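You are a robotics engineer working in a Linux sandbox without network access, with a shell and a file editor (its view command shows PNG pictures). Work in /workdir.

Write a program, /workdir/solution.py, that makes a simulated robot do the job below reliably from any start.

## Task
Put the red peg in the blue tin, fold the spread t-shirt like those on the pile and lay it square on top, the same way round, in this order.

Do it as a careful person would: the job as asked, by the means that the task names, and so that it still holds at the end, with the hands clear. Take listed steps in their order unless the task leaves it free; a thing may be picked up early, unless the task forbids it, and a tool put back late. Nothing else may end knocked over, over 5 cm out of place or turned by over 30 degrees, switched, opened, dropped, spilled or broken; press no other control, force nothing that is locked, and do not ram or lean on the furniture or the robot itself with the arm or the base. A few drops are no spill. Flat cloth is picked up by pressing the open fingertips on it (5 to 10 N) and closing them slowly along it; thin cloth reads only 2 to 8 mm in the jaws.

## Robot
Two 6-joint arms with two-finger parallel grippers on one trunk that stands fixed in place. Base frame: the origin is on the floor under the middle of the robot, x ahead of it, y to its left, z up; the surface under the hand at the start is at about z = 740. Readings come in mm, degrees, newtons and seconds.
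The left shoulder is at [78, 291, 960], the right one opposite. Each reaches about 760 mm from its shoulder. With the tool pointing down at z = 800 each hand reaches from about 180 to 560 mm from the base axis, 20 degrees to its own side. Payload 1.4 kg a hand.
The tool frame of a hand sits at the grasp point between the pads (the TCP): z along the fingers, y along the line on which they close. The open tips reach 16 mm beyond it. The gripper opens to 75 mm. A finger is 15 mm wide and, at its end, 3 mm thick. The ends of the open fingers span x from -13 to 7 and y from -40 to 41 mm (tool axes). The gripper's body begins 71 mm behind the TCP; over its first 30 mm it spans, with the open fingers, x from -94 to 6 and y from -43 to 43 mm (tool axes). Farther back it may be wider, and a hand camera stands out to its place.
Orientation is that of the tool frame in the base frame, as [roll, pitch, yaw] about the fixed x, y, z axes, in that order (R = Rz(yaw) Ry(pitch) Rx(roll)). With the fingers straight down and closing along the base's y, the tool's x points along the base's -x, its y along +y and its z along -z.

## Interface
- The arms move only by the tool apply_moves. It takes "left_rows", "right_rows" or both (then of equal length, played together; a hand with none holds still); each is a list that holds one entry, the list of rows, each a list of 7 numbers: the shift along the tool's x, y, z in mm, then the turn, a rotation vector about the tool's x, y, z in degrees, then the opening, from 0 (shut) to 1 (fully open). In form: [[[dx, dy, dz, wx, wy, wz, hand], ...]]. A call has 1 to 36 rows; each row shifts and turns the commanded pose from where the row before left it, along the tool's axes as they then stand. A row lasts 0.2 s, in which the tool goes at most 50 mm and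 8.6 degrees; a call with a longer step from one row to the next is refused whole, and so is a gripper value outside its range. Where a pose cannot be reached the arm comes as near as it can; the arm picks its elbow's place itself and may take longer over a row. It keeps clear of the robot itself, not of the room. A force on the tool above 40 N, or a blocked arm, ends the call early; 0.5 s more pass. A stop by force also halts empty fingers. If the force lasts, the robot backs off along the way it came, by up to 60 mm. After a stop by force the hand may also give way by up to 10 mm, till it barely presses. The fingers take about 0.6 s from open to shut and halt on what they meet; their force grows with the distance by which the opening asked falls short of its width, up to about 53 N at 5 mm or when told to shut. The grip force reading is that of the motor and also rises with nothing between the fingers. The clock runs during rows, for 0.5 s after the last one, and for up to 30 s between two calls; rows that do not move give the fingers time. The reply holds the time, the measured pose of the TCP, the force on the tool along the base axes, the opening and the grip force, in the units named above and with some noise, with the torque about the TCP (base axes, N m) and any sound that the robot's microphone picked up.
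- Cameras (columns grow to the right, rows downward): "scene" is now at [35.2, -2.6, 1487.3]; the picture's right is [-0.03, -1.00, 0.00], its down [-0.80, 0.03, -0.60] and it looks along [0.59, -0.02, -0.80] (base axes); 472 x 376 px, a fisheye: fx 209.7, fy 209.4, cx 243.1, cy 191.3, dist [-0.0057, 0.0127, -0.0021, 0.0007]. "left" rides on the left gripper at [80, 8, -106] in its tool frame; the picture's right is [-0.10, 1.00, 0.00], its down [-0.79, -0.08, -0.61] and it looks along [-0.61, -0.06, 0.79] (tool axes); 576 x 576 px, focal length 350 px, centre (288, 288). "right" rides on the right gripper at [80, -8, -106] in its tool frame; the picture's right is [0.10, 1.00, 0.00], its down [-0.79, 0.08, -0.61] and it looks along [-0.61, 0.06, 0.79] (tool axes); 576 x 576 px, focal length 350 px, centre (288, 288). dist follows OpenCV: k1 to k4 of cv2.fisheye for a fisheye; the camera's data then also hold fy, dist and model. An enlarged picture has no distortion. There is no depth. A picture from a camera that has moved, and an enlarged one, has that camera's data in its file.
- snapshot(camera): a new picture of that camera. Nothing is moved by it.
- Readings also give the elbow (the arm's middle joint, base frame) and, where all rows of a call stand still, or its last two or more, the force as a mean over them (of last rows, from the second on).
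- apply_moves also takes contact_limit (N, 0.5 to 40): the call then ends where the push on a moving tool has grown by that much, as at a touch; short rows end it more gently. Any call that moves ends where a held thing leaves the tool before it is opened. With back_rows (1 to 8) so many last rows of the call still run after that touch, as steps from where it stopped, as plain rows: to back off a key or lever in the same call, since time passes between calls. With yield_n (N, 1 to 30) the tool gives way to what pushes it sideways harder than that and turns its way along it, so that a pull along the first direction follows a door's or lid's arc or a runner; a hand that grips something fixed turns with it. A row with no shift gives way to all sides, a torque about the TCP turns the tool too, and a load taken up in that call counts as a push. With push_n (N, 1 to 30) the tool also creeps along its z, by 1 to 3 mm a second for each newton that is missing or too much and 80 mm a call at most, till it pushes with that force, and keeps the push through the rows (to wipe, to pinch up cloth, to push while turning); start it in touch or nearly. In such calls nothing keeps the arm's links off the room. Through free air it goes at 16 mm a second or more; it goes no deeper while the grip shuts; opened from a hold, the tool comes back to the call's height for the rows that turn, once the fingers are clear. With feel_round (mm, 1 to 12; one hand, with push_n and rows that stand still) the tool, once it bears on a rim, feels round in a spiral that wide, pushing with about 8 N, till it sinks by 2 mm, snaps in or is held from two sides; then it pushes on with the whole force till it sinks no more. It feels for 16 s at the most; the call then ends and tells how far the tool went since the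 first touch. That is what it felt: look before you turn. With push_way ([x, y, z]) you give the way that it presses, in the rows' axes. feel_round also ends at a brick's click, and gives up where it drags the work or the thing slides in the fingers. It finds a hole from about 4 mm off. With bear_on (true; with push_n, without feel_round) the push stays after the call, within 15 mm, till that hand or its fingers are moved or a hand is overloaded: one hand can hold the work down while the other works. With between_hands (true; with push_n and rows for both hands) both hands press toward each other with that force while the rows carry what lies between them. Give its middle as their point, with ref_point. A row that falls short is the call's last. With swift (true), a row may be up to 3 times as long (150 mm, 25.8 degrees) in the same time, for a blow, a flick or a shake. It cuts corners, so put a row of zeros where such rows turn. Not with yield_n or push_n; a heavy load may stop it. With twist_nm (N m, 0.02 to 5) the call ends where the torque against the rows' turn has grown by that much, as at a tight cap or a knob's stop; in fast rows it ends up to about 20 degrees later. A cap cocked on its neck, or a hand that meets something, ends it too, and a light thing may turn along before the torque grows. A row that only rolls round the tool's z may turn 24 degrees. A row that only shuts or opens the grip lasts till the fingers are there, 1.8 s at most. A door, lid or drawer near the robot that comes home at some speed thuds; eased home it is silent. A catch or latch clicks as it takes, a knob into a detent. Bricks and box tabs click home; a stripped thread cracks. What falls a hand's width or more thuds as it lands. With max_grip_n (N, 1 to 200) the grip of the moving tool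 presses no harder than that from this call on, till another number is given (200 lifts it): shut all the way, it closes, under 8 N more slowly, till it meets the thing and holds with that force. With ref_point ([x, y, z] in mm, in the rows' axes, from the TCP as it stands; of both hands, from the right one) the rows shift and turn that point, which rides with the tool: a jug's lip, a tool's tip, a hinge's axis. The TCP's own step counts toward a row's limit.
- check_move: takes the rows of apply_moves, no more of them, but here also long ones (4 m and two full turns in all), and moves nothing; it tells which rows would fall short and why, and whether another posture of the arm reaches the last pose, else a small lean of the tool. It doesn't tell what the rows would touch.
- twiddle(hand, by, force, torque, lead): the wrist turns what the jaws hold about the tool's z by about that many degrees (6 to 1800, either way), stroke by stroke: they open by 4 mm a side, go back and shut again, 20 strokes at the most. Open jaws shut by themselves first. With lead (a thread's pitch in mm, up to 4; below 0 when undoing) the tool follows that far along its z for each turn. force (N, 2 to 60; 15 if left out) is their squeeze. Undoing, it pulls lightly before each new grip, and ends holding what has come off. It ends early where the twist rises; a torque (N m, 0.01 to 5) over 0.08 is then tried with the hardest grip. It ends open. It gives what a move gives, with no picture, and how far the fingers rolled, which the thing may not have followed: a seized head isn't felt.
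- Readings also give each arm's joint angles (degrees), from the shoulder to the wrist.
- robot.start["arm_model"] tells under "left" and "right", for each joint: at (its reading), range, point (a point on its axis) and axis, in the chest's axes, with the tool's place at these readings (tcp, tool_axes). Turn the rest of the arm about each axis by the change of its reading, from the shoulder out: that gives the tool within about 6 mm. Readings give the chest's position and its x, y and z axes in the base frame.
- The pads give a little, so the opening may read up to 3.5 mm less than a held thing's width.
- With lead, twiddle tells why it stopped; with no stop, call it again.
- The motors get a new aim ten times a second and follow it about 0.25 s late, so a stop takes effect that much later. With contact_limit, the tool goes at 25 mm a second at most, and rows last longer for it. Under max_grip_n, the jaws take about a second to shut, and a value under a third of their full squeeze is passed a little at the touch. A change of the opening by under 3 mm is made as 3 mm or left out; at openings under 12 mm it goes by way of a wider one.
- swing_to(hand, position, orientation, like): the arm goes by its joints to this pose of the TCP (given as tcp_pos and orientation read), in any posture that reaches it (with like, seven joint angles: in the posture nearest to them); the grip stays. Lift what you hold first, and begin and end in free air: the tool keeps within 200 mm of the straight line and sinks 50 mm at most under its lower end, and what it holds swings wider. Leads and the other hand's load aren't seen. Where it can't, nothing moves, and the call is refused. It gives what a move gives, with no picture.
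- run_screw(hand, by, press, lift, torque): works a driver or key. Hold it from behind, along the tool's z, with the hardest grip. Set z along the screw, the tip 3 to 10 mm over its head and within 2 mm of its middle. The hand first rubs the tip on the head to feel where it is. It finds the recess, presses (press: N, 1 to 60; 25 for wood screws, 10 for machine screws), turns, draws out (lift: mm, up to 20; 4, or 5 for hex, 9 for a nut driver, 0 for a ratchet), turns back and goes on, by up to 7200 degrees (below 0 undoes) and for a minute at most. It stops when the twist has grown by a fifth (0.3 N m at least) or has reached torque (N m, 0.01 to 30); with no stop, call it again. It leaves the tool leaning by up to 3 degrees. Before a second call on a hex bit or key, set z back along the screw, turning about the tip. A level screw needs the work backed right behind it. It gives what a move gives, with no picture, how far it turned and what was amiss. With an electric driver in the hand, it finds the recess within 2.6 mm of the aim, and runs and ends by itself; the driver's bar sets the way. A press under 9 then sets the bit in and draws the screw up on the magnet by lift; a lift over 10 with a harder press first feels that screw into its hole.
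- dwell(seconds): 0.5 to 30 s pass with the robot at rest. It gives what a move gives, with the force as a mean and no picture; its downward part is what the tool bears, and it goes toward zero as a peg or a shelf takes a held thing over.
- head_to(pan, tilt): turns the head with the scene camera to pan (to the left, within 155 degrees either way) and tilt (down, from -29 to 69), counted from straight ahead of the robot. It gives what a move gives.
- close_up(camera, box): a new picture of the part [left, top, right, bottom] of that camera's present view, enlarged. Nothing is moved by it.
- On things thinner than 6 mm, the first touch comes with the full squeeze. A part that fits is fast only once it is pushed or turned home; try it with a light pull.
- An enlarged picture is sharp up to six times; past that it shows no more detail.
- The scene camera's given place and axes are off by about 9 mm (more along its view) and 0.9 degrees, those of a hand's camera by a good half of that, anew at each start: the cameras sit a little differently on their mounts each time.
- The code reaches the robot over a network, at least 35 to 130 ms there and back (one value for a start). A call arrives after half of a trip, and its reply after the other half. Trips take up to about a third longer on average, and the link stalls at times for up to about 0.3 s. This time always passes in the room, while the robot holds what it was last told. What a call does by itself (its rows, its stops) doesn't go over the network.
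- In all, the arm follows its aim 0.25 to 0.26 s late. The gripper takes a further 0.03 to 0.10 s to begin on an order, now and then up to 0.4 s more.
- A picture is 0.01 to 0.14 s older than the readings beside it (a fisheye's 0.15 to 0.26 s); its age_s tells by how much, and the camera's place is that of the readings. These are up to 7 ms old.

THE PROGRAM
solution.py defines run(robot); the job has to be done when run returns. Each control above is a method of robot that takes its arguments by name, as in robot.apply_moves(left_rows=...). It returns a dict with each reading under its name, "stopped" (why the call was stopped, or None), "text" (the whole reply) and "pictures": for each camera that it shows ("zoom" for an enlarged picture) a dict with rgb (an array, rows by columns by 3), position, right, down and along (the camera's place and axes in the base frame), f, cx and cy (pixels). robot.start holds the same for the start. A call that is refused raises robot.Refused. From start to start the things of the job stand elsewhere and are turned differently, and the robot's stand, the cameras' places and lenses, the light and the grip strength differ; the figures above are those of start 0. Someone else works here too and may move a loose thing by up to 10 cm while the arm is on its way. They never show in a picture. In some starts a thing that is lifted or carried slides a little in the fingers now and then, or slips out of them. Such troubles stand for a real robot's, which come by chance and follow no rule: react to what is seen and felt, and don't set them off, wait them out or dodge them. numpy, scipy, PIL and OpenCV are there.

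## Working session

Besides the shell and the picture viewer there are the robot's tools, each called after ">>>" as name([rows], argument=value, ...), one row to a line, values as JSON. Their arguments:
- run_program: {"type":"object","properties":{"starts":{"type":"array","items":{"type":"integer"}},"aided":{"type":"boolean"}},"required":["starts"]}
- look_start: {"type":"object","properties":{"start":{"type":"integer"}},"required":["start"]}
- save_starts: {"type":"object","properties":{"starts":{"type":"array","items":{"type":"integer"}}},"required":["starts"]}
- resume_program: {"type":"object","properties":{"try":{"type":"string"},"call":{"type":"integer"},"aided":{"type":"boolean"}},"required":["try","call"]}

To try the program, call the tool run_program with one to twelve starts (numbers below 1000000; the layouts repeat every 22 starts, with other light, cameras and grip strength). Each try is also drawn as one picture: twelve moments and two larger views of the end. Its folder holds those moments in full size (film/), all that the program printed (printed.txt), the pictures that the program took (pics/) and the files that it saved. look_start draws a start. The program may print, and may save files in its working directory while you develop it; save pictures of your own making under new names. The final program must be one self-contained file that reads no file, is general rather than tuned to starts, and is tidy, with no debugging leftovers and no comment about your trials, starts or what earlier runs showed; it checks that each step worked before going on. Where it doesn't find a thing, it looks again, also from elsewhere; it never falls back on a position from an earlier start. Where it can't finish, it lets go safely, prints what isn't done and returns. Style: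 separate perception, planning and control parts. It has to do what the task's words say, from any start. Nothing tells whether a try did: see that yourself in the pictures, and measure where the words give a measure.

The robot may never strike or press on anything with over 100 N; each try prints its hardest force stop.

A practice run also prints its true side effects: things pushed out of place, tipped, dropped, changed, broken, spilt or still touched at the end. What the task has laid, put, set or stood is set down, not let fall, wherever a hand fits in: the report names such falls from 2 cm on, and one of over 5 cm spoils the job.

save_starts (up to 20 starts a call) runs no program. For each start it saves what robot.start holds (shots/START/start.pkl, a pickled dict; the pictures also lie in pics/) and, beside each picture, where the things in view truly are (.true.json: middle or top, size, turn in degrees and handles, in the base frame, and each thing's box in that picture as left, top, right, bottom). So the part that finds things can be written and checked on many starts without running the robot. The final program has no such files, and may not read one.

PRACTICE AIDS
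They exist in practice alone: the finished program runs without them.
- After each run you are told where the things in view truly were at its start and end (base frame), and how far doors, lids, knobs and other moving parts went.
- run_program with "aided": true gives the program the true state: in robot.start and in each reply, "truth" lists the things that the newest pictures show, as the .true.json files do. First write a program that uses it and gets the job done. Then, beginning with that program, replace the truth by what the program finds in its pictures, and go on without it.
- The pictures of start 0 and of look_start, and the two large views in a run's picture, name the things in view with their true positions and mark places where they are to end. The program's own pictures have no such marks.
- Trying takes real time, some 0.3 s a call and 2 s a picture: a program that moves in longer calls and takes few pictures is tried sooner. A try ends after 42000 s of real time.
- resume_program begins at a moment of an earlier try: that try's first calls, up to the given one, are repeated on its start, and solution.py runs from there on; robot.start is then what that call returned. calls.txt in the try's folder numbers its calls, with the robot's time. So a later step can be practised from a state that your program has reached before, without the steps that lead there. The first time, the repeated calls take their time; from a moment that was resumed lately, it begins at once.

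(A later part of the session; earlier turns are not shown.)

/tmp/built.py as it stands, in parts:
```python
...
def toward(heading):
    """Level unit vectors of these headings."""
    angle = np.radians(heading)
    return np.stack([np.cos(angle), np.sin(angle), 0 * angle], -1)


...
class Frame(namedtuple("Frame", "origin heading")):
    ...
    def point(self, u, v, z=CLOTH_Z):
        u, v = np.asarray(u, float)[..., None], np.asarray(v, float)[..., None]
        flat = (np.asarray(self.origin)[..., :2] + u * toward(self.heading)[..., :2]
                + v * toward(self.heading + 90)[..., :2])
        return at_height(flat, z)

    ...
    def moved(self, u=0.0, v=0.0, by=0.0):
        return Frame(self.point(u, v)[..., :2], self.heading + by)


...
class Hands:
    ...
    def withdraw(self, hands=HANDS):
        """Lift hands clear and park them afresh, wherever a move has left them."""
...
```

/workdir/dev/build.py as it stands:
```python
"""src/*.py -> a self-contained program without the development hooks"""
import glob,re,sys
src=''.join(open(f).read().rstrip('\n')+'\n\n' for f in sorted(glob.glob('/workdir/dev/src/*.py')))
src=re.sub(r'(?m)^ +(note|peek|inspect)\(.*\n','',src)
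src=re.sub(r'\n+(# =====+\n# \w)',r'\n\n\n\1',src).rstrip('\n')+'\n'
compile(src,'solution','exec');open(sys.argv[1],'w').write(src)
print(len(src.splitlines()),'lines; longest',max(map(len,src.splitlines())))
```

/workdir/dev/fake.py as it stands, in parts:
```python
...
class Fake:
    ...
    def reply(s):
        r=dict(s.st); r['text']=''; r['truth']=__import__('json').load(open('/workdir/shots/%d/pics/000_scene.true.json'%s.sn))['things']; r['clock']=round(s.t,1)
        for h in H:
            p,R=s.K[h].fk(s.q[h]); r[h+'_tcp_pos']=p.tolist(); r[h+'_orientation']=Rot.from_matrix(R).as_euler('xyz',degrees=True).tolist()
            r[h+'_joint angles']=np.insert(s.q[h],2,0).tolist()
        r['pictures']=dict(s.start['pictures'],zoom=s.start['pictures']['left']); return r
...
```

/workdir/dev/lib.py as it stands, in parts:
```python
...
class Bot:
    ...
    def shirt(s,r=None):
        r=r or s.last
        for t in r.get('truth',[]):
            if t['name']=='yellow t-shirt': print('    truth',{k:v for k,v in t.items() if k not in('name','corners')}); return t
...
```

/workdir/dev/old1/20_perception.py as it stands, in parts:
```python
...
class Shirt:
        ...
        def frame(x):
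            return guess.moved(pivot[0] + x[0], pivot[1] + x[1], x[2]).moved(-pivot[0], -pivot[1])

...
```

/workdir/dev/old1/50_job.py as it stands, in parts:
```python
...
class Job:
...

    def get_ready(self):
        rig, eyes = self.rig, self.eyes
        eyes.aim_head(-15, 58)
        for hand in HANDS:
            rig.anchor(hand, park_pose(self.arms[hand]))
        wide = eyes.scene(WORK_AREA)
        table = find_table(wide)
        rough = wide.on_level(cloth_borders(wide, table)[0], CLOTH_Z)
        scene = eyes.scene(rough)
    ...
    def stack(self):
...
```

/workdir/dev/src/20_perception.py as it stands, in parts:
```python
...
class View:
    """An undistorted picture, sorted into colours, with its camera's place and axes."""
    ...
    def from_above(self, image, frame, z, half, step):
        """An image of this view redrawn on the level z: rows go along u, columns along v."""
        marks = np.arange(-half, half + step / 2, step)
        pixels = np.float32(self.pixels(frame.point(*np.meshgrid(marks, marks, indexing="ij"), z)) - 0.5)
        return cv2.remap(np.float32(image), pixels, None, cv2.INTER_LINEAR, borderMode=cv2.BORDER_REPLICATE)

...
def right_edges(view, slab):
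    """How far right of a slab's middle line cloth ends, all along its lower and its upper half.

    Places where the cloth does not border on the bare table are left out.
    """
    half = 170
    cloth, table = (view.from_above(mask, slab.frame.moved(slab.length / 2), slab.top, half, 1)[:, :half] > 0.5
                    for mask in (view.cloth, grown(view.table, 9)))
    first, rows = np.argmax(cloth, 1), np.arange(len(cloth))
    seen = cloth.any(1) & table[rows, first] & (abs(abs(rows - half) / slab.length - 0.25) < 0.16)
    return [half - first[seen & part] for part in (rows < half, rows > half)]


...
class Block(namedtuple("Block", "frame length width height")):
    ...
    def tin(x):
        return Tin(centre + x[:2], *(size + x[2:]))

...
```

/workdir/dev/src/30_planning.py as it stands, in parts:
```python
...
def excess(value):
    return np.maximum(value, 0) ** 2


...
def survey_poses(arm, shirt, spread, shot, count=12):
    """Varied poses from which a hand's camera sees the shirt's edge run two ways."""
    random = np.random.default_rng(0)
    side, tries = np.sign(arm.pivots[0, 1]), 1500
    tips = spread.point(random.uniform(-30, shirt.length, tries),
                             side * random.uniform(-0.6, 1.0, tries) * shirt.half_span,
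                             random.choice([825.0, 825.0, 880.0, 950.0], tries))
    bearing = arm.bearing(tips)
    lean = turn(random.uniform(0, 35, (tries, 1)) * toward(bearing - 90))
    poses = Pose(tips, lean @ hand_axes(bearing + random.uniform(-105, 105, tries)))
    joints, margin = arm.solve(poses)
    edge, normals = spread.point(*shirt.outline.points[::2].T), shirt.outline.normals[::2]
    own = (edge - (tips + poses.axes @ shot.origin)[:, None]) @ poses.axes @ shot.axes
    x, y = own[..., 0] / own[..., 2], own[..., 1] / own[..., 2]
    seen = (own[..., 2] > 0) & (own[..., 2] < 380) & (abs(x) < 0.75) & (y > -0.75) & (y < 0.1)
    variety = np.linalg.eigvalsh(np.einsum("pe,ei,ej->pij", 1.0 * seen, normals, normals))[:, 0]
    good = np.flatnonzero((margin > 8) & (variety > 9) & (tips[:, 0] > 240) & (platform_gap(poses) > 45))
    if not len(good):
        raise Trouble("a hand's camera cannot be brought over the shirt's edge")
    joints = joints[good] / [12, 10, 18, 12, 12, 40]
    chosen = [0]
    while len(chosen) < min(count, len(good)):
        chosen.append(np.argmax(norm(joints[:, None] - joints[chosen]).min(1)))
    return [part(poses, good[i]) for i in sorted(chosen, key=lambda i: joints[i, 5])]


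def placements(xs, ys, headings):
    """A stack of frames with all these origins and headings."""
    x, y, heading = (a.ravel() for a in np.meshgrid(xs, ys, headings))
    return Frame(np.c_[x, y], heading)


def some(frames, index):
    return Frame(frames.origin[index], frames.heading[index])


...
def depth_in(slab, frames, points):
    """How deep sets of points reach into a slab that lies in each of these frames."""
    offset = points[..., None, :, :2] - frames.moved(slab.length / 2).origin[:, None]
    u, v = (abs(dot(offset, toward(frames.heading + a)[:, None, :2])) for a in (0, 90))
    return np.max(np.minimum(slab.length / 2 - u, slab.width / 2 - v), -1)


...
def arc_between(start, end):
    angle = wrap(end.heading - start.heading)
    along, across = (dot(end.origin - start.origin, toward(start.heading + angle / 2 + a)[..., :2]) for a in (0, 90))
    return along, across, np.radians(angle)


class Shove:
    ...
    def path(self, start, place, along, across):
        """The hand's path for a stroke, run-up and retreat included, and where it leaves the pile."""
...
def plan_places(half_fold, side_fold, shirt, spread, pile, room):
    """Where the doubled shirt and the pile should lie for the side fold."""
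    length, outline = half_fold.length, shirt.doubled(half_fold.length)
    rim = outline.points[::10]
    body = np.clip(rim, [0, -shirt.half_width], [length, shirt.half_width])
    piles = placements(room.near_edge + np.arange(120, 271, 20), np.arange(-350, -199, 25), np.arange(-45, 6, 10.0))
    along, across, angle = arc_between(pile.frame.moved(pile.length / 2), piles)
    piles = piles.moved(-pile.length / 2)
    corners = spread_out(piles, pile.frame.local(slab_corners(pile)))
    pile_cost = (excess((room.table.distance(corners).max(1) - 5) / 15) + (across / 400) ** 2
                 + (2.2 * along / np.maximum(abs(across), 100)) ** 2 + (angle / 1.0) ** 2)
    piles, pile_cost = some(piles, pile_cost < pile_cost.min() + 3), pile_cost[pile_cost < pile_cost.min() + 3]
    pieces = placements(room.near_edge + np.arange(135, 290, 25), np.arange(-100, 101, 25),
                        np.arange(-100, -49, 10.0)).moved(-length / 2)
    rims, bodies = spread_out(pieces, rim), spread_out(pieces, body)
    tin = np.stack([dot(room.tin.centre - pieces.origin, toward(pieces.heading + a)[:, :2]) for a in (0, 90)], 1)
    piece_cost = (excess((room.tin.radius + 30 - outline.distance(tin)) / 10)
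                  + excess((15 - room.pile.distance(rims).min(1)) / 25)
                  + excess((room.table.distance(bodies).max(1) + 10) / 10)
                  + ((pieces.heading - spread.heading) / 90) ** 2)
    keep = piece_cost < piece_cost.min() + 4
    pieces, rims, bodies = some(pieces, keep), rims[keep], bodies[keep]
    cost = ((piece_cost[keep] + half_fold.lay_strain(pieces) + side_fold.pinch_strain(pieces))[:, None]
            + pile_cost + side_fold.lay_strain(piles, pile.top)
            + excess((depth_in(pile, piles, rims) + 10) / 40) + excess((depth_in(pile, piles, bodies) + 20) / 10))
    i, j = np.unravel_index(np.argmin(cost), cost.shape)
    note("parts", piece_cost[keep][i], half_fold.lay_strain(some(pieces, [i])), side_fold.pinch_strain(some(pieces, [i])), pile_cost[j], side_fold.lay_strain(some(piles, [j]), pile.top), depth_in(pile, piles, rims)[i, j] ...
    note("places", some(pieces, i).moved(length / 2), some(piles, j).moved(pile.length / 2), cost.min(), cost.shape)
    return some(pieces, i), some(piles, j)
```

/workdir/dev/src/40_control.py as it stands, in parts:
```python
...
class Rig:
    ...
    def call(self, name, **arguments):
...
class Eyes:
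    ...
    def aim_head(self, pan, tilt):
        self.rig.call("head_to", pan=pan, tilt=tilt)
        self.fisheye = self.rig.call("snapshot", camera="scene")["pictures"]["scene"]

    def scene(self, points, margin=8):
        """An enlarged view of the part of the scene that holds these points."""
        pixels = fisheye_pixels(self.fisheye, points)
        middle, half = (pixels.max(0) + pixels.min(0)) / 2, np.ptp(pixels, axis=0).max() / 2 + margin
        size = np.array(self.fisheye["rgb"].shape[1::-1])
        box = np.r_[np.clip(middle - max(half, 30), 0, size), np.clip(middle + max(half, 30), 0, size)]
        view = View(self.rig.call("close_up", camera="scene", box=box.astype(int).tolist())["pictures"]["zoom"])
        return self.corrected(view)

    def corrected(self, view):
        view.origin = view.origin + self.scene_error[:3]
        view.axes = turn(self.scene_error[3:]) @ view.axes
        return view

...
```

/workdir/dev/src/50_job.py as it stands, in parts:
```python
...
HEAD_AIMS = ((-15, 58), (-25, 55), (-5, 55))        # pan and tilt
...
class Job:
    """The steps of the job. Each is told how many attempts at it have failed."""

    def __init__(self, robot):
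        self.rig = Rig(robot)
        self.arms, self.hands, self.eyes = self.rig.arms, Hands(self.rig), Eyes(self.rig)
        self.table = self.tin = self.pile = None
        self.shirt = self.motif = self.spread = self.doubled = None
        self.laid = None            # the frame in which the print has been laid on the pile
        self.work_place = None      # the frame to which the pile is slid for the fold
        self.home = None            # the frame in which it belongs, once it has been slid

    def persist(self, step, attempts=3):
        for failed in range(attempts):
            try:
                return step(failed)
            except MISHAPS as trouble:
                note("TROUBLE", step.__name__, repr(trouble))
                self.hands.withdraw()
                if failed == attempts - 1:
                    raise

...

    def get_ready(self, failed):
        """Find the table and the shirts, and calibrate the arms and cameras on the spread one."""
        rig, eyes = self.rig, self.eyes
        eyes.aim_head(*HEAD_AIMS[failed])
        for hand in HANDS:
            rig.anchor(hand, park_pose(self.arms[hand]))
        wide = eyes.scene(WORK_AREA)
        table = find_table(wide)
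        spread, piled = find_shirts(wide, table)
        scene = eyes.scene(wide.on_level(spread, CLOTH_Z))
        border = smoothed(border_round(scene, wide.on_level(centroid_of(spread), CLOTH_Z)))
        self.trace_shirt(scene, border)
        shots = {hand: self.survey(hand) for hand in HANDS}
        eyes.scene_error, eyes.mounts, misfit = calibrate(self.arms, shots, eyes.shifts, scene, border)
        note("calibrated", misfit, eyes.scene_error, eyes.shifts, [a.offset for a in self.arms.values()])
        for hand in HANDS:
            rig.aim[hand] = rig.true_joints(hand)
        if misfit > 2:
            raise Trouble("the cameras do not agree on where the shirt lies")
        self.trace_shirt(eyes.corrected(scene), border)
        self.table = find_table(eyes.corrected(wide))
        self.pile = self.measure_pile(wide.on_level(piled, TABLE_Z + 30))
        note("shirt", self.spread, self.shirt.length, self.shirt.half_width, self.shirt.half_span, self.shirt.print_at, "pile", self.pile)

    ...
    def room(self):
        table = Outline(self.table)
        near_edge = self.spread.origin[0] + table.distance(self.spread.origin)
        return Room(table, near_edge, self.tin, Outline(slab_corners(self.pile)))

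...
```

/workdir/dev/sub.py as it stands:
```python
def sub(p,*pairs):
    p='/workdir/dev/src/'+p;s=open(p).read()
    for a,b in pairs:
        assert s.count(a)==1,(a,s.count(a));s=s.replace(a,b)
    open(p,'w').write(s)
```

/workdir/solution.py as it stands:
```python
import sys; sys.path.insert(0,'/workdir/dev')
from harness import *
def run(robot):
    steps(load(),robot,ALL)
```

```bash
cd /workdir; python3 - <<'E'
import sys; sys.path.insert(0,'dev')
from sub import sub
sub('20_perception.py',('''    half = 170
    cloth, table = (view.from_above(mask, slab.frame.moved(slab.length / 2), slab.top, half, 1)[:, :half] > 0.5
''','''    half, middle = 170, slab.frame.moved(slab.length / 2)
    cloth, table = (view.from_above(mask, middle, slab.top, half, 1)[:, :half] > 0.5
'''))
sub('30_planning.py',
('''    along, across = (dot(end.origin - start.origin, toward(start.heading + angle / 2 + a)[..., :2]) for a in (0, 90))
''','''    along, across = (dot(end.origin - start.origin, toward(start.heading + angle / 2 + a)[..., :2])
                     for a in (0, 90))
'''),
('''    piles = placements(room.near_edge + np.arange(120, 271, 20), np.arange(-350, -199, 25), np.arange(-45, 6, 10.0))
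''','''    piles = placements(room.near_edge + np.arange(120, 271, 20), np.arange(-350, -199, 25),
                       np.arange(-45, 6, 10.0))
'''),
('''    piles, pile_cost = some(piles, pile_cost < pile_cost.min() + 3), pile_cost[pile_cost < pile_cost.min() + 3]
''','''    keep = pile_cost < pile_cost.min() + 3
    piles, pile_cost = some(piles, keep), pile_cost[keep]
'''),
('''    tin = np.stack([dot(room.tin.centre - pieces.origin, toward(pieces.heading + a)[:, :2]) for a in (0, 90)], 1)
''','''    tin = np.stack([dot(room.tin.centre - pieces.origin, toward(pieces.heading + a)[:, :2])
                    for a in (0, 90)], 1)
'''),
('''            + excess((depth_in(pile, piles, rims) + 10) / 40) + excess((depth_in(pile, piles, bodies) + 20) / 10))
''','''            + excess((depth_in(pile, piles, rims) + 10) / 40)
            + excess((depth_in(pile, piles, bodies) + 20) / 10))
'''),
('(angle / 1.0) ** 2','angle ** 2'),
('''    tips = spread.point(random.uniform(-30, shirt.length, tries),
                             side * random.uniform(-0.6, 1.0, tries) * shirt.half_span,
                             random.choice([825.0, 825.0, 880.0, 950.0], tries))
''','''    tips = spread.point(random.uniform(-30, shirt.length, tries),
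                        side * random.uniform(-0.6, 1.0, tries) * shirt.half_span,
                        random.choice([825.0, 825.0, 880.0, 950.0], tries))
'''))
sub('40_control.py',('''        view = View(self.rig.call("close_up", camera="scene", box=box.astype(int).tolist())["pictures"]["zoom"])
        return self.corrected(view)
''','''        reply = self.rig.call("close_up", camera="scene", box=box.astype(int).tolist())
        return self.corrected(View(reply["pictures"]["zoom"]))
'''))
sub('50_job.py',
('"""The steps of the job. Each is told how many attempts at it have failed."""','"""The steps of the job, and what they have found out about the things."""'),
('''        self.table = self.tin = self.pile = None
''','''        self.head_aims = list(HEAD_AIMS)        # those not yet tried
        self.table = self.tin = self.pile = None
'''),
('''        for failed in range(attempts):
            try:
                return step(failed)
''','''        """Carry out a step; where it fails, take the hands away and begin it anew."""
        for left in reversed(range(attempts)):
            try:
                return step()
'''),
('if failed == attempts - 1:','if not left:'),
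('def get_ready(self, failed)','def get_ready(self)'),
('eyes.aim_head(*HEAD_AIMS[failed])','eyes.aim_head(*self.head_aims.pop(0))'),
*[('def %s(self, failed)'%n,'def %s(self)'%n) for n in 'peg_to_tin fold_half fetch_pile fold_sides smooth_laid return_pile'.split()])
s=open('dev/src/50_job.py').read().replace('for left in reversed','for remaining in reversed').replace('if not left:','if not remaining:');open('dev/src/50_job.py','w').write(s)
E
grep -n failed dev/src/*.py; cat dev/t2.py; python3 dev/build.py /workdir/solution.py; python3 -c "
import sys;sys.path.insert(0,'/workdir');import solution"; sed -n '/^class Job/,$p' solution.py | sed -n '1,30p;250,400p'
```

```text
import sys;sys.path.insert(0,'/workdir/dev')
from harness import *
m=load();d='/workdir/runs/025_start286/';j=dry_job(m,d+'ck_getready*','/workdir/start0/pics/000_left')
j.hands=m.Hands(j.rig);j.home=None;v=m.View(j.rig.robot.pic)
peg=m.Block(m.Frame(np.array([367.,125]),14.),70,18,16);tin=m.Tin(np.array([388.,253]),50,40)
st={'in':0,'n':0};m.Job.peg_in=lambda s,v:peg._replace(frame=m.Frame(tin.centre,0)) if st['in'] else peg;m.Job.tin_in=lambda s,v:tin
m.Rig.gap=lambda s,h:15. if s.opening[h]==0 else s.opening[h]
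rp=m.Job.release_peg
def rel(s): rp(s);st['in']=1
m.Job.release_peg=rel
m.Job.find_motif=lambda s,g,z,*a:(v,g);m.lower_edge=lambda *a:66;m.Job.look_down_on=lambda s,sc,mo,z:mo.point(0,0,z);m.Job.check_unmoved=lambda *a:None;m.misshape=lambda *a:0
re_=m.right_edges
def edges(v,s): re_(v,s);st['n']+=1;return [np.full(60,120 if st['n']==2 else 89)]*2
m.right_edges=edges;m.Motif.locate=lambda s,v,g,*a:(g,1);m.note=lambda *a:None;m.DRY=1
for n in ALL[1:]: getattr(j,n)(*([] if n=='check_laid' else [0]));print(n,j.rig.robot.n,j.rig.robot.rows)
j.hands.withdraw()
sf=m.SideFold(j.arms,j.shirt,231,189,tin);print(sf.pinches,[sf.laying(h)[[0,12,13,-1]].ravel() for h in m.HANDS])
1890 lines; longest 110
class Job:
    """The steps of the job, and what they have found out about the things."""

    def __init__(self, robot):
        self.rig = Rig(robot)
        self.arms, self.hands, self.eyes = self.rig.arms, Hands(self.rig), Eyes(self.rig)
        self.head_aims = list(HEAD_AIMS)        # those not yet tried
        self.table = self.tin = self.pile = None
        self.shirt = self.motif = self.spread = self.doubled = None
        self.laid = None            # the frame in which the print has been laid on the pile
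        self.work_place = None      # the frame to which the pile is slid for the fold
        self.home = None            # the frame in which it belongs, once it has been slid

    def persist(self, step, attempts=3):
        """Carry out a step; where it fails, take the hands away and begin it anew."""
        for remaining in reversed(range(attempts)):
            try:
                return step()
            except MISHAPS as trouble:
                self.hands.withdraw()
                if not remaining:
                    raise

    # ---- getting to know the scene ----

    def get_ready(self):
        """Find the table and the shirts, and calibrate the arms and cameras on the spread one."""
        rig, eyes = self.rig, self.eyes
        eyes.aim_head(*self.head_aims.pop(0))
        for hand in HANDS:
            self.pile = self.pile._replace(frame=between(start, end, 0.5, 0).moved(-middle))
            self.hands.stroke("right", path)
            self.track_pile(end.moved(-middle))
            shove.learn(stroke[2], end, self.pile.frame.moved(middle))
        if shove.error(self.pile.frame.moved(middle), goal) > tolerance + 12:
            raise Trouble("the pile does not slide to its place")

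    def fetch_pile(self):
        """Bring the pile within reach of both hands, if the doubled shirt is ready for it."""
        self.find_doubled()
        self.home = self.home or self.pile.frame
        self.shove_pile(self.work_place, 1, 22)

    def pile_edges(self):
        return right_edges(self.eyes.scene(around(slab_corners(self.pile), 45)), self.pile)

    def fold_errors(self, bare):
        """How much too far out the laid shirt's right fold lies at each hand's end: at least and at most."""
        edges = self.pile_edges()
        return {hand: np.percentile(edge, [20, 90]) - bare - OVERHANG[hand]
                for hand, edge in zip(HANDS, edges) if len(edge) > 10}

    def fold_sides(self):
        """Fold both sides under while laying the shirt on the pile."""
        self.track_pile(self.pile.frame)
        edges = np.concatenate(self.pile_edges())
        if len(edges) < 20:
            raise Trouble("the pile's right edge is not to be seen")
        bare, (length, print_at) = np.median(edges), self.find_doubled()
        side_fold = SideFold(self.arms, self.shirt, length, 2 * (bare + ROUNDING), self.tin)
        target = self.pile.frame.moved((self.pile.length - length) / 2)
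        wider = dict.fromkeys(HANDS, 0.0)
        fold = side_fold.plan(self.doubled, target, self.pile.top, wider)
        self.hands.hover(fold.paths, fold.opening)
        self.check_unmoved(self.doubled.moved(print_at), CLOTH_Z + 3)
        with self.hands.holding(fold, ALL_LAYERS):
            self.hands.carry(fold)
            for tolerance in (7, 8, 10, 12):
                errors = self.fold_errors(bare)
                if all(abs(error).max() < tolerance for error in errors.values()):
                    break
                for hand, (least, most) in errors.items():
                    wider[hand] -= np.clip(0.15 * least + 0.45 * most, -8, 8)
                self.hands.go_back(fold, fold.stops[0])
                fold = side_fold.plan(self.doubled, target, self.pile.top, wider)
                self.hands.carry(fold, fold.stops[0] - 1)
        self.laid = target.moved(print_at)
        self.hands.let_go(["left"])
        with suppress(Trouble):
            self.rig.follow({"right": side_fold.leaning_over(self.rig.aimed("right"), target)})
        self.hands.let_go(["right"])

    def smooth_laid(self):
        self.hands.pat("right", plan_pats(self.arms["right"], self.pile))

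    def check_laid(self):
        """Check the shirt on the pile; from now on the pile is followed by the look of its new top."""
        top = self.pile.top + LAID_HEIGHT
        view = self.eyes.scene(around(self.laid.point([0], [0], top), 170))
        found, likeness = self.motif.locate(view, self.laid, top)
        self.motif = Motif(view, self.laid, top)
        self.pile = self.pile._replace(top=top, print_at=self.pile.frame.local(self.laid.origin)[0])
        if (likeness < Motif.LIKE or norm(found.origin - self.laid.origin) > 25
                or abs(found.heading - self.laid.heading) > 15):
            raise Trouble("the shirt does not lie square on the pile")

    def return_pile(self):
        self.shove_pile(self.home, -1, 12)
        self.home = None


def run(robot):
    job = Job(robot)
    undone = ["putting the peg in the tin", "folding the shirt and laying it on the pile"]
    try:
        job.persist(job.get_ready, len(HEAD_AIMS))
        job.persist(job.peg_to_tin, 5)
        undone.pop(0)
        for step in (job.fold_half, job.fetch_pile, job.fold_sides, job.smooth_laid):
            job.persist(step)
        job.check_laid()
    except MISHAPS as trouble:
        print(f"Not done: {'; '.join(undone)} ({trouble}).")
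    if job.home is not None:
        try:
            job.persist(job.return_pile)
        except MISHAPS as trouble:
            print(f"Not done: sliding the pile back to its place ({trouble}).")
```

```bash
cd /workdir; python3 - <<'E'
s=open('dev/build.py').read()
s=s.replace("compile(src","src=src.replace('except MISHAPS as trouble:\\n                self.hands.withdraw()','except MISHAPS:\\n                self.hands.withdraw()')\ncompile(src")
open('dev/build.py','w').write(s)
s=open('dev/t2.py').read().replace("(*([] if n=='check_laid' else [0]))","()");open('dev/t2.py','w').write(s)
E
python3 dev/t2.py; python3 dev/build.py /workdir/solution.py; grep -n -A6 "def persist" solution.py; grep -n -B1 -A8 "except Slip" solution.py; cp solution.py dev/built_v1.py
```

```text
peg_to_tin 24 51
fold_half 36 182
fetch_pile 51 312
fold_sides 103 710
smooth_laid 117 798
check_laid 118 798
return_pile 133 942
{'left': (20.0, 98.5), 'right': (168.62519270370996, 100.5)} [array([119.5, 375.1, -89.5, 197. , -81.5, 169. ,  81.5,  18. ]), array([115.5, 357.9, -93.5, 179.8, -85.5, 151.8,  64.3,  18. ])]
1890 lines; longest 110
1567:    def persist(self, step, attempts=3):
1568-        """Carry out a step; where it fails, take the hands away and begin it anew."""
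1569-        for remaining in reversed(range(attempts)):
1570-            try:
1571-                return step()
1572-            except MISHAPS:
1573-                self.hands.withdraw()
1407-                self.gather(paths, fold.opening, depth)
1408:            except Slip:        # a pleat may lose touch with the pads as it buckles up
1409-                self.gather(paths, 0, depth)
1410-            paths = {hand: path for hand, path in paths.items() if self.rig.gap(hand) < wanted_gaps[hand]}
1411-            if not paths:
1412-                return
1413-
1414-    def check_grip(self):
1415-        for hand in HANDS:
1416-            if self.rig.gap(hand) < self.CLOTH_GAP:
```

>>> run_program(starts=[462,463,464,465,466,467,468,469,470,471,472,473], aided=false)

```text
start 462: the program ran to its end; ended at 364 s after 217 calls; force stops 0; side effects: none; picture: runs/037_start462/film.png
truly, at the start (base frame, mm): red peg middle [444.0, 122.0, 748.0], turned 6.0 degrees; blue tin inside top [420.0, 232.0, 744.0], turned -24.0 degrees; yellow t-shirt middle [501.0, -139.0, 742.0], its own corners (two of the hem, then the upper outer ends) [[253.0, 2.0, 742.0], [288.0, -329.0, 742.0], [642.0, -378.0, 743.0], [589.0, 124.0, 743.0]], the middle of its top edge [703.0, -118.0, 742.0], 100% lying open; blue tin middle [420.0, 232.0, 763.0], turned -114.0 degrees
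truly, at the end (base frame, mm): red peg middle [423.0, 226.0, 752.0], turned -9.0 degrees; blue tin inside top [420.0, 232.0, 744.0], turned -24.0 degrees; yellow t-shirt middle [396.0, -516.0, 792.0], its own corners (two of the hem, then the upper outer ends) [[501.0, -490.0, 783.0], [468.0, -534.0, 783.0], [423.0, -482.0, 782.0], [419.0, -556.0, 792.0]], the middle of its top edge [516.0, -516.0, 783.0], 30% lying open; blue tin middle [420.0, 232.0, 763.0], turned -114.0 degrees; folded yellow t-shirt middle [410.0, -516.0, 771.0], turned -94.0 degrees; folded yellow t-shirt middle [421.0, -522.0, 750.0], turned -95.0 degrees; medium clay pot middle [360.0, 760.0, 1141.0], turned 0.0 degrees

start 463: the program ran to its end; ended at 384 s after 221 calls; force stops 0; side effects: none; picture: runs/037_start463/film.png
truly, at the start (base frame, mm): red peg middle [498.0, 79.0, 748.0], turned -12.0 degrees; blue tin inside top [555.0, 174.0, 744.0], turned -8.0 degrees; yellow t-shirt middle [501.0, -189.0, 742.0], its own corners (two of the hem, then the upper outer ends) [[253.0, -48.0, 742.0], [288.0, -379.0, 742.0], [642.0, -428.0, 743.0], [589.0, 74.0, 743.0]], the middle of its top edge [703.0, -168.0, 742.0], 100% lying open; blue tin middle [555.0, 174.0, 763.0], turned -98.0 degrees
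truly, at the end (base frame, mm): red peg middle [555.0, 172.0, 752.0], turned -11.0 degrees; blue tin inside top [555.0, 174.0, 744.0], turned -8.0 degrees; yellow t-shirt middle [465.0, -561.0, 792.0], its own corners (two of the hem, then the upper outer ends) [[552.0, -503.0, 783.0], [547.0, -549.0, 783.0], [482.0, -527.0, 782.0], [496.0, -592.0, 791.0]], the middle of its top edge [570.0, -517.0, 783.0], 30% lying open; folded yellow t-shirt middle [475.0, -558.0, 771.0], turned -71.0 degrees; blue tin middle [555.0, 174.0, 763.0], turned -98.0 degrees; folded yellow t-shirt middle [486.0, -553.0, 750.0], turned -74.0 degrees; medium clay pot middle [360.0, 710.0, 1141.0], turned 0.0 degrees

start 464: the program ran to its end; ended at 423 s after 236 calls; force stops 0; side effects: none; picture: runs/037_start464/film.png
truly, at the start (base frame, mm): red peg middle [343.0, 83.0, 748.0], turned -46.0 degrees; blue tin inside top [581.0, 235.0, 744.0], turned 19.0 degrees; yellow t-shirt middle [501.0, -139.0, 742.0], its own corners (two of the hem, then the upper outer ends) [[253.0, 2.0, 742.0], [288.0, -329.0, 742.0], [642.0, -378.0, 743.0], [589.0, 124.0, 743.0]], the middle of its top edge [703.0, -118.0, 742.0], 100% lying open; blue tin middle [581.0, 235.0, 763.0], turned -71.0 degrees
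truly, at the end (base frame, mm): red peg middle [574.0, 238.0, 752.0], turned -5.0 degrees; blue tin inside top [580.0, 235.0, 744.0], turned 19.0 degrees; yellow t-shirt middle [450.0, -496.0, 792.0], its own corners (two of the hem, then the upper outer ends) [[564.0, -503.0, 783.0], [520.0, -528.0, 783.0], [499.0, -466.0, 783.0], [456.0, -544.0, 791.0]], the middle of its top edge [560.0, -533.0, 784.0], 29% lying open; folded yellow t-shirt middle [460.0, -499.0, 771.0], turned -112.0 degrees; folded yellow t-shirt middle [467.0, -502.0, 750.0], turned -114.0 degrees; blue tin middle [580.0, 235.0, 763.0], turned -71.0 degrees

start 465: the program ran to its end; ended at 385 s after 230 calls; force stops 1, the hardest at 40 N; side effects: none; picture: runs/037_start465/film.png
truly, at the start (base frame, mm): red peg middle [303.0, 119.0, 748.0], turned -51.0 degrees; yellow t-shirt middle [451.0, -139.0, 742.0], its own corners (two of the hem, then the upper outer ends) [[203.0, 2.0, 742.0], [238.0, -329.0, 742.0], [592.0, -378.0, 743.0], [539.0, 124.0, 743.0]], the middle of its top edge [653.0, -118.0, 742.0], 100% lying open; blue tin middle [471.0, 271.0, 763.0], turned -55.0 degrees; folded yellow t-shirt middle [330.0, -514.0, 771.0], turned -90.0 degrees
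truly, at the end (base frame, mm): red peg middle [467.0, 272.0, 752.0], turned -4.0 degrees; blue tin inside top [471.0, 271.0, 744.0], turned 35.0 degrees; yellow t-shirt middle [325.0, -515.0, 793.0], its own corners (two of the hem, then the upper outer ends) [[426.0, -467.0, 783.0], [399.0, -508.0, 783.0], [352.0, -463.0, 783.0], [352.0, -551.0, 791.0]], the middle of its top edge [438.0, -515.0, 786.0], 29% lying open; folded yellow t-shirt middle [335.0, -509.0, 771.0], turned -90.0 degrees; blue tin middle [471.0, 271.0, 763.0], turned -55.0 degrees; folded yellow t-shirt middle [346.0, -513.0, 750.0], turned -92.0 degrees

start 466: the program ran to its end; ended at 391 s after 218 calls; force stops 0; side effects: none; picture: runs/037_start466/film.png
truly, at the start (base frame, mm): red peg middle [450.0, 71.0, 748.0], turned -23.0 degrees; yellow t-shirt middle [551.0, -189.0, 742.0], its own corners (two of the hem, then the upper outer ends) [[303.0, -48.0, 742.0], [338.0, -379.0, 742.0], [692.0, -428.0, 743.0], [639.0, 74.0, 743.0]], the middle of its top edge [753.0, -168.0, 742.0], 100% lying open; blue tin middle [514.0, 177.0, 763.0], turned -100.0 degrees
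truly, at the end (base frame, mm): red peg middle [511.0, 176.0, 752.0], turned -12.0 degrees; blue tin inside top [514.0, 177.0, 744.0], turned -10.0 degrees; yellow t-shirt middle [467.0, -548.0, 794.0], its own corners (two of the hem, then the upper outer ends) [[566.0, -517.0, 783.0], [543.0, -570.0, 783.0], [507.0, -510.0, 783.0], [492.0, -576.0, 792.0]], the middle of its top edge [583.0, -556.0, 783.0], 30% lying open; blue tin middle [514.0, 177.0, 763.0], turned -100.0 degrees; folded yellow t-shirt middle [474.0, -552.0, 771.0], turned -97.0 degrees; folded yellow t-shirt middle [484.0, -559.0, 750.0], turned -98.0 degrees; medium clay pot middle [410.0, 710.0, 1141.0], turned 0.0 degrees

start 467: the program ran to its end; ended at 382 s after 227 calls; force stops 0; side effects: none; picture: runs/037_start467/film.png
truly, at the start (base frame, mm): red peg middle [451.0, 90.0, 748.0], turned -19.0 degrees; blue tin inside top [450.0, 221.0, 744.0], turned 25.0 degrees; yellow t-shirt middle [501.0, -189.0, 742.0], its own corners (two of the hem, then the upper outer ends) [[253.0, -48.0, 742.0], [288.0, -379.0, 742.0], [642.0, -428.0, 743.0], [589.0, 74.0, 743.0]], the middle of its top edge [703.0, -168.0, 742.0], 100% lying open; blue tin middle [450.0, 221.0, 763.0], turned -65.0 degrees; folded yellow t-shirt middle [462.0, -558.0, 771.0], turned -102.0 degrees
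truly, at the end (base frame, mm): red peg middle [451.0, 219.0, 752.0], turned -11.0 degrees; blue tin inside top [450.0, 221.0, 744.0], turned 25.0 degrees; yellow t-shirt middle [442.0, -558.0, 793.0], its own corners (two of the hem, then the upper outer ends) [[531.0, -544.0, 787.0], [493.0, -591.0, 785.0], [461.0, -536.0, 782.0], [462.0, -593.0, 797.0]], the middle of its top edge [557.0, -581.0, 783.0], 31% lying open; blue tin middle [450.0, 221.0, 763.0], turned -65.0 degrees; folded yellow t-shirt middle [461.0, -556.0, 771.0], turned -103.0 degrees; folded yellow t-shirt middle [469.0, -565.0, 750.0], turned -104.0 degrees; medium clay pot middle [360.0, 710.0, 1141.0], turned 0.0 degrees

start 468: the program ran to its end; ended at 358 s after 206 calls; force stops 0; side effects: none; picture: runs/037_start468/film.png
truly, at the start (base frame, mm): red peg middle [404.0, 158.0, 748.0], turned 6.0 degrees; blue tin inside top [362.0, 278.0, 744.0], turned -30.0 degrees; yellow t-shirt middle [501.0, -89.0, 742.0], its own corners (two of the hem, then the upper outer ends) [[253.0, 52.0, 742.0], [288.0, -279.0, 742.0], [642.0, -328.0, 743.0], [589.0, 174.0, 743.0]], the middle of its top edge [703.0, -68.0, 742.0], 100% lying open; blue tin middle [362.0, 278.0, 763.0], turned -120.0 degrees
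truly, at the end (base frame, mm): red peg middle [360.0, 275.0, 752.0], turned -3.0 degrees; blue tin inside top [362.0, 278.0, 744.0], turned -30.0 degrees; yellow t-shirt middle [386.0, -427.0, 792.0], its own corners (two of the hem, then the upper outer ends) [[499.0, -393.0, 783.0], [461.0, -442.0, 783.0], [400.0, -387.0, 783.0], [419.0, -467.0, 791.0]], the middle of its top edge [497.0, -437.0, 785.0], 29% lying open; blue tin middle [362.0, 278.0, 763.0], turned -120.0 degrees; folded yellow t-shirt middle [402.0, -422.0, 771.0], turned -96.0 degrees; folded yellow t-shirt middle [412.0, -433.0, 750.0], turned -98.0 degrees

start 469: the program ran to its end; ended at 399 s after 233 calls; force stops 0; side effects: none; picture: runs/037_start469/film.png
truly, at the start (base frame, mm): red peg middle [321.0, 37.0, 748.0], turned -10.0 degrees; blue tin inside top [350.0, 261.0, 744.0], turned 33.0 degrees; yellow t-shirt middle [451.0, -139.0, 742.0], its own corners (two of the hem, then the upper outer ends) [[203.0, 2.0, 742.0], [238.0, -329.0, 742.0], [592.0, -378.0, 743.0], [539.0, 124.0, 743.0]], the middle of its top edge [653.0, -118.0, 742.0], 100% lying open; blue tin middle [350.0, 261.0, 763.0], turned -57.0 degrees
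truly, at the end (base frame, mm): red peg middle [351.0, 258.0, 752.0], turned -2.0 degrees; blue tin inside top [350.0, 261.0, 744.0], turned 33.0 degrees; yellow t-shirt middle [361.0, -525.0, 792.0], its own corners (two of the hem, then the upper outer ends) [[464.0, -502.0, 783.0], [428.0, -535.0, 783.0], [387.0, -485.0, 783.0], [388.0, -560.0, 792.0]], the middle of its top edge [477.0, -540.0, 784.0], 30% lying open; blue tin middle [350.0, 261.0, 763.0], turned -57.0 degrees; folded yellow t-shirt middle [378.0, -518.0, 771.0], turned -99.0 degrees; folded yellow t-shirt middle [388.0, -530.0, 750.0], turned -100.0 degrees

start 470: the program ran to its end; ended at 462 s after 254 calls; force stops 0; side effects: none; picture: runs/037_start470/film.png
truly, at the start (base frame, mm): red peg middle [457.0, 43.0, 748.0], turned -9.0 degrees; blue tin inside top [542.0, 226.0, 744.0], turned -21.0 degrees; yellow t-shirt middle [551.0, -189.0, 742.0], its own corners (two of the hem, then the upper outer ends) [[303.0, -48.0, 742.0], [338.0, -379.0, 742.0], [692.0, -428.0, 743.0], [639.0, 74.0, 743.0]], the middle of its top edge [753.0, -168.0, 742.0], 100% lying open; blue tin middle [542.0, 226.0, 763.0], turned -111.0 degrees
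truly, at the end (base frame, mm): red peg middle [539.0, 224.0, 752.0], turned -10.0 degrees; blue tin inside top [542.0, 226.0, 744.0], turned -21.0 degrees; yellow t-shirt middle [467.0, -542.0, 793.0], its own corners (two of the hem, then the upper outer ends) [[566.0, -541.0, 783.0], [542.0, -573.0, 783.0], [507.0, -523.0, 782.0], [484.0, -576.0, 791.0]], the middle of its top edge [569.0, -587.0, 783.0], 28% lying open; blue tin middle [542.0, 226.0, 763.0], turned -111.0 degrees; folded yellow t-shirt middle [486.0, -541.0, 771.0], turned -116.0 degrees; folded yellow t-shirt middle [489.0, -544.0, 750.0], turned -116.0 degrees; medium clay pot middle [410.0, 710.0, 1141.0], turned 0.0 degrees

start 471: the program ran to its end; ended at 331 s after 197 calls; force stops 0; side effects: none; picture: runs/037_start471/film.png
truly, at the start (base frame, mm): red peg middle [550.0, 253.0, 748.0], turned 13.0 degrees; blue tin inside top [340.0, 268.0, 744.0], turned -1.0 degrees; yellow t-shirt middle [501.0, -39.0, 742.0], its own corners (two of the hem, then the upper outer ends) [[253.0, 102.0, 742.0], [288.0, -229.0, 742.0], [642.0, -278.0, 743.0], [589.0, 224.0, 743.0]], the middle of its top edge [703.0, -18.0, 742.0], 100% lying open; blue tin middle [340.0, 268.0, 763.0], turned -91.0 degrees; folded yellow t-shirt middle [407.0, -396.0, 771.0], turned -77.0 degrees; folded yellow t-shirt middle [420.0, -395.0, 750.0], turned -80.0 degrees
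truly, at the end (base frame, mm): red peg middle [341.0, 268.0, 752.0], turned -7.0 degrees; blue tin inside top [340.0, 268.0, 744.0], turned -1.0 degrees; yellow t-shirt middle [406.0, -399.0, 793.0], its own corners (two of the hem, then the upper outer ends) [[488.0, -341.0, 783.0], [496.0, -395.0, 783.0], [431.0, -346.0, 783.0], [431.0, -428.0, 791.0]], the middle of its top edge [518.0, -367.0, 783.0], 29% lying open; blue tin middle [340.0, 268.0, 763.0], turned -91.0 degrees; folded yellow t-shirt middle [410.0, -395.0, 771.0], turned -76.0 degrees; folded yellow t-shirt middle [423.0, -390.0, 750.0], turned -78.0 degrees

start 472: the program ran to its end; ended at 360 s after 216 calls; force stops 0; side effects: none; picture: runs/037_start472/film.png
truly, at the start (base frame, mm): red peg middle [503.0, 110.0, 748.0], turned -48.0 degrees; blue tin inside top [481.0, 226.0, 744.0], turned -6.0 degrees; yellow t-shirt middle [551.0, -139.0, 742.0], its own corners (two of the hem, then the upper outer ends) [[303.0, 2.0, 742.0], [338.0, -329.0, 742.0], [692.0, -378.0, 743.0], [639.0, 124.0, 743.0]], the middle of its top edge [753.0, -118.0, 742.0], 100% lying open; blue tin middle [481.0, 226.0, 763.0], turned -96.0 degrees; folded yellow t-shirt middle [472.0, -480.0, 771.0], turned -75.0 degrees; folded yellow t-shirt middle [486.0, -479.0, 750.0], turned -77.0 degrees
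truly, at the end (base frame, mm): red peg middle [483.0, 225.0, 752.0], turned -11.0 degrees; blue tin inside top [481.0, 226.0, 744.0], turned -6.0 degrees; yellow t-shirt middle [465.0, -485.0, 793.0], its own corners (two of the hem, then the upper outer ends) [[556.0, -424.0, 783.0], [537.0, -467.0, 783.0], [467.0, -442.0, 783.0], [504.0, -517.0, 791.0]], the middle of its top edge [568.0, -440.0, 783.0], 29% lying open; blue tin middle [481.0, 226.0, 763.0], turned -96.0 degrees; folded yellow t-shirt middle [472.0, -477.0, 771.0], turned -74.0 degrees; folded yellow t-shirt middle [484.0, -474.0, 750.0], turned -75.0 degrees

start 473: the program ran to its end; ended at 410 s after 229 calls; force stops 0; side effects: none; picture: runs/037_start473/film.png
truly, at the start (base frame, mm): red peg middle [443.0, -4.0, 748.0], turned 4.0 degrees; blue tin inside top [513.0, 126.0, 744.0], turned -59.0 degrees; yellow t-shirt middle [551.0, -239.0, 742.0], its own corners (two of the hem, then the upper outer ends) [[303.0, -98.0, 742.0], [338.0, -429.0, 742.0], [692.0, -478.0, 743.0], [639.0, 24.0, 743.0]], the middle of its top edge [753.0, -218.0, 742.0], 100% lying open; blue tin middle [513.0, 126.0, 763.0], turned -149.0 degrees
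truly, at the end (base frame, mm): red peg middle [507.0, 129.0, 752.0], turned -24.0 degrees; blue tin inside top [513.0, 126.0, 744.0], turned -59.0 degrees; yellow t-shirt middle [457.0, -582.0, 792.0], its own corners (two of the hem, then the upper outer ends) [[551.0, -588.0, 783.0], [516.0, -606.0, 785.0], [505.0, -551.0, 783.0], [479.0, -627.0, 792.0]], the middle of its top edge [570.0, -622.0, 783.0], 30% lying open; medium clay pot middle [410.0, 660.0, 1141.0], turned 0.0 degrees; blue tin middle [513.0, 126.0, 763.0], turned -149.0 degrees; folded yellow t-shirt middle [466.0, -584.0, 771.0], turned -113.0 degrees; folded yellow t-shirt middle [472.0, -587.0, 750.0], turned -114.0 degrees
```

```bash
cd /workdir; ls runs/037_start465 runs/037_start465/film; ls runs/037_start465/pics | tail -6; cat runs/037_*/printed.txt; grep -n -iE "stop|force" runs/037_start465/calls.txt | cut -c1-300 | head; head -5 runs/037_start465/calls.txt | cut -c1-300
```

```text
runs/037_start465:
calls.txt
film
film.png
pics
printed.txt
solution.py

runs/037_start465/film:
00_0s.png
01_27s.png
02_47s.png
03_72s.png
04_91s.png
05_117s.png
06_138s.png
07_180s.png
08_215s.png
09_278s.png
10_327s.png
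11_385s.png
251_zoom.json
251_zoom.png
260_zoom.json
260_zoom.png
267_zoom.json
267_zoom.png
1 1.3 s head_to
2 1.4 s snapshot
3 2.6 s swing_to
4 4.4 s swing_to
5 4.5 s close_up
```

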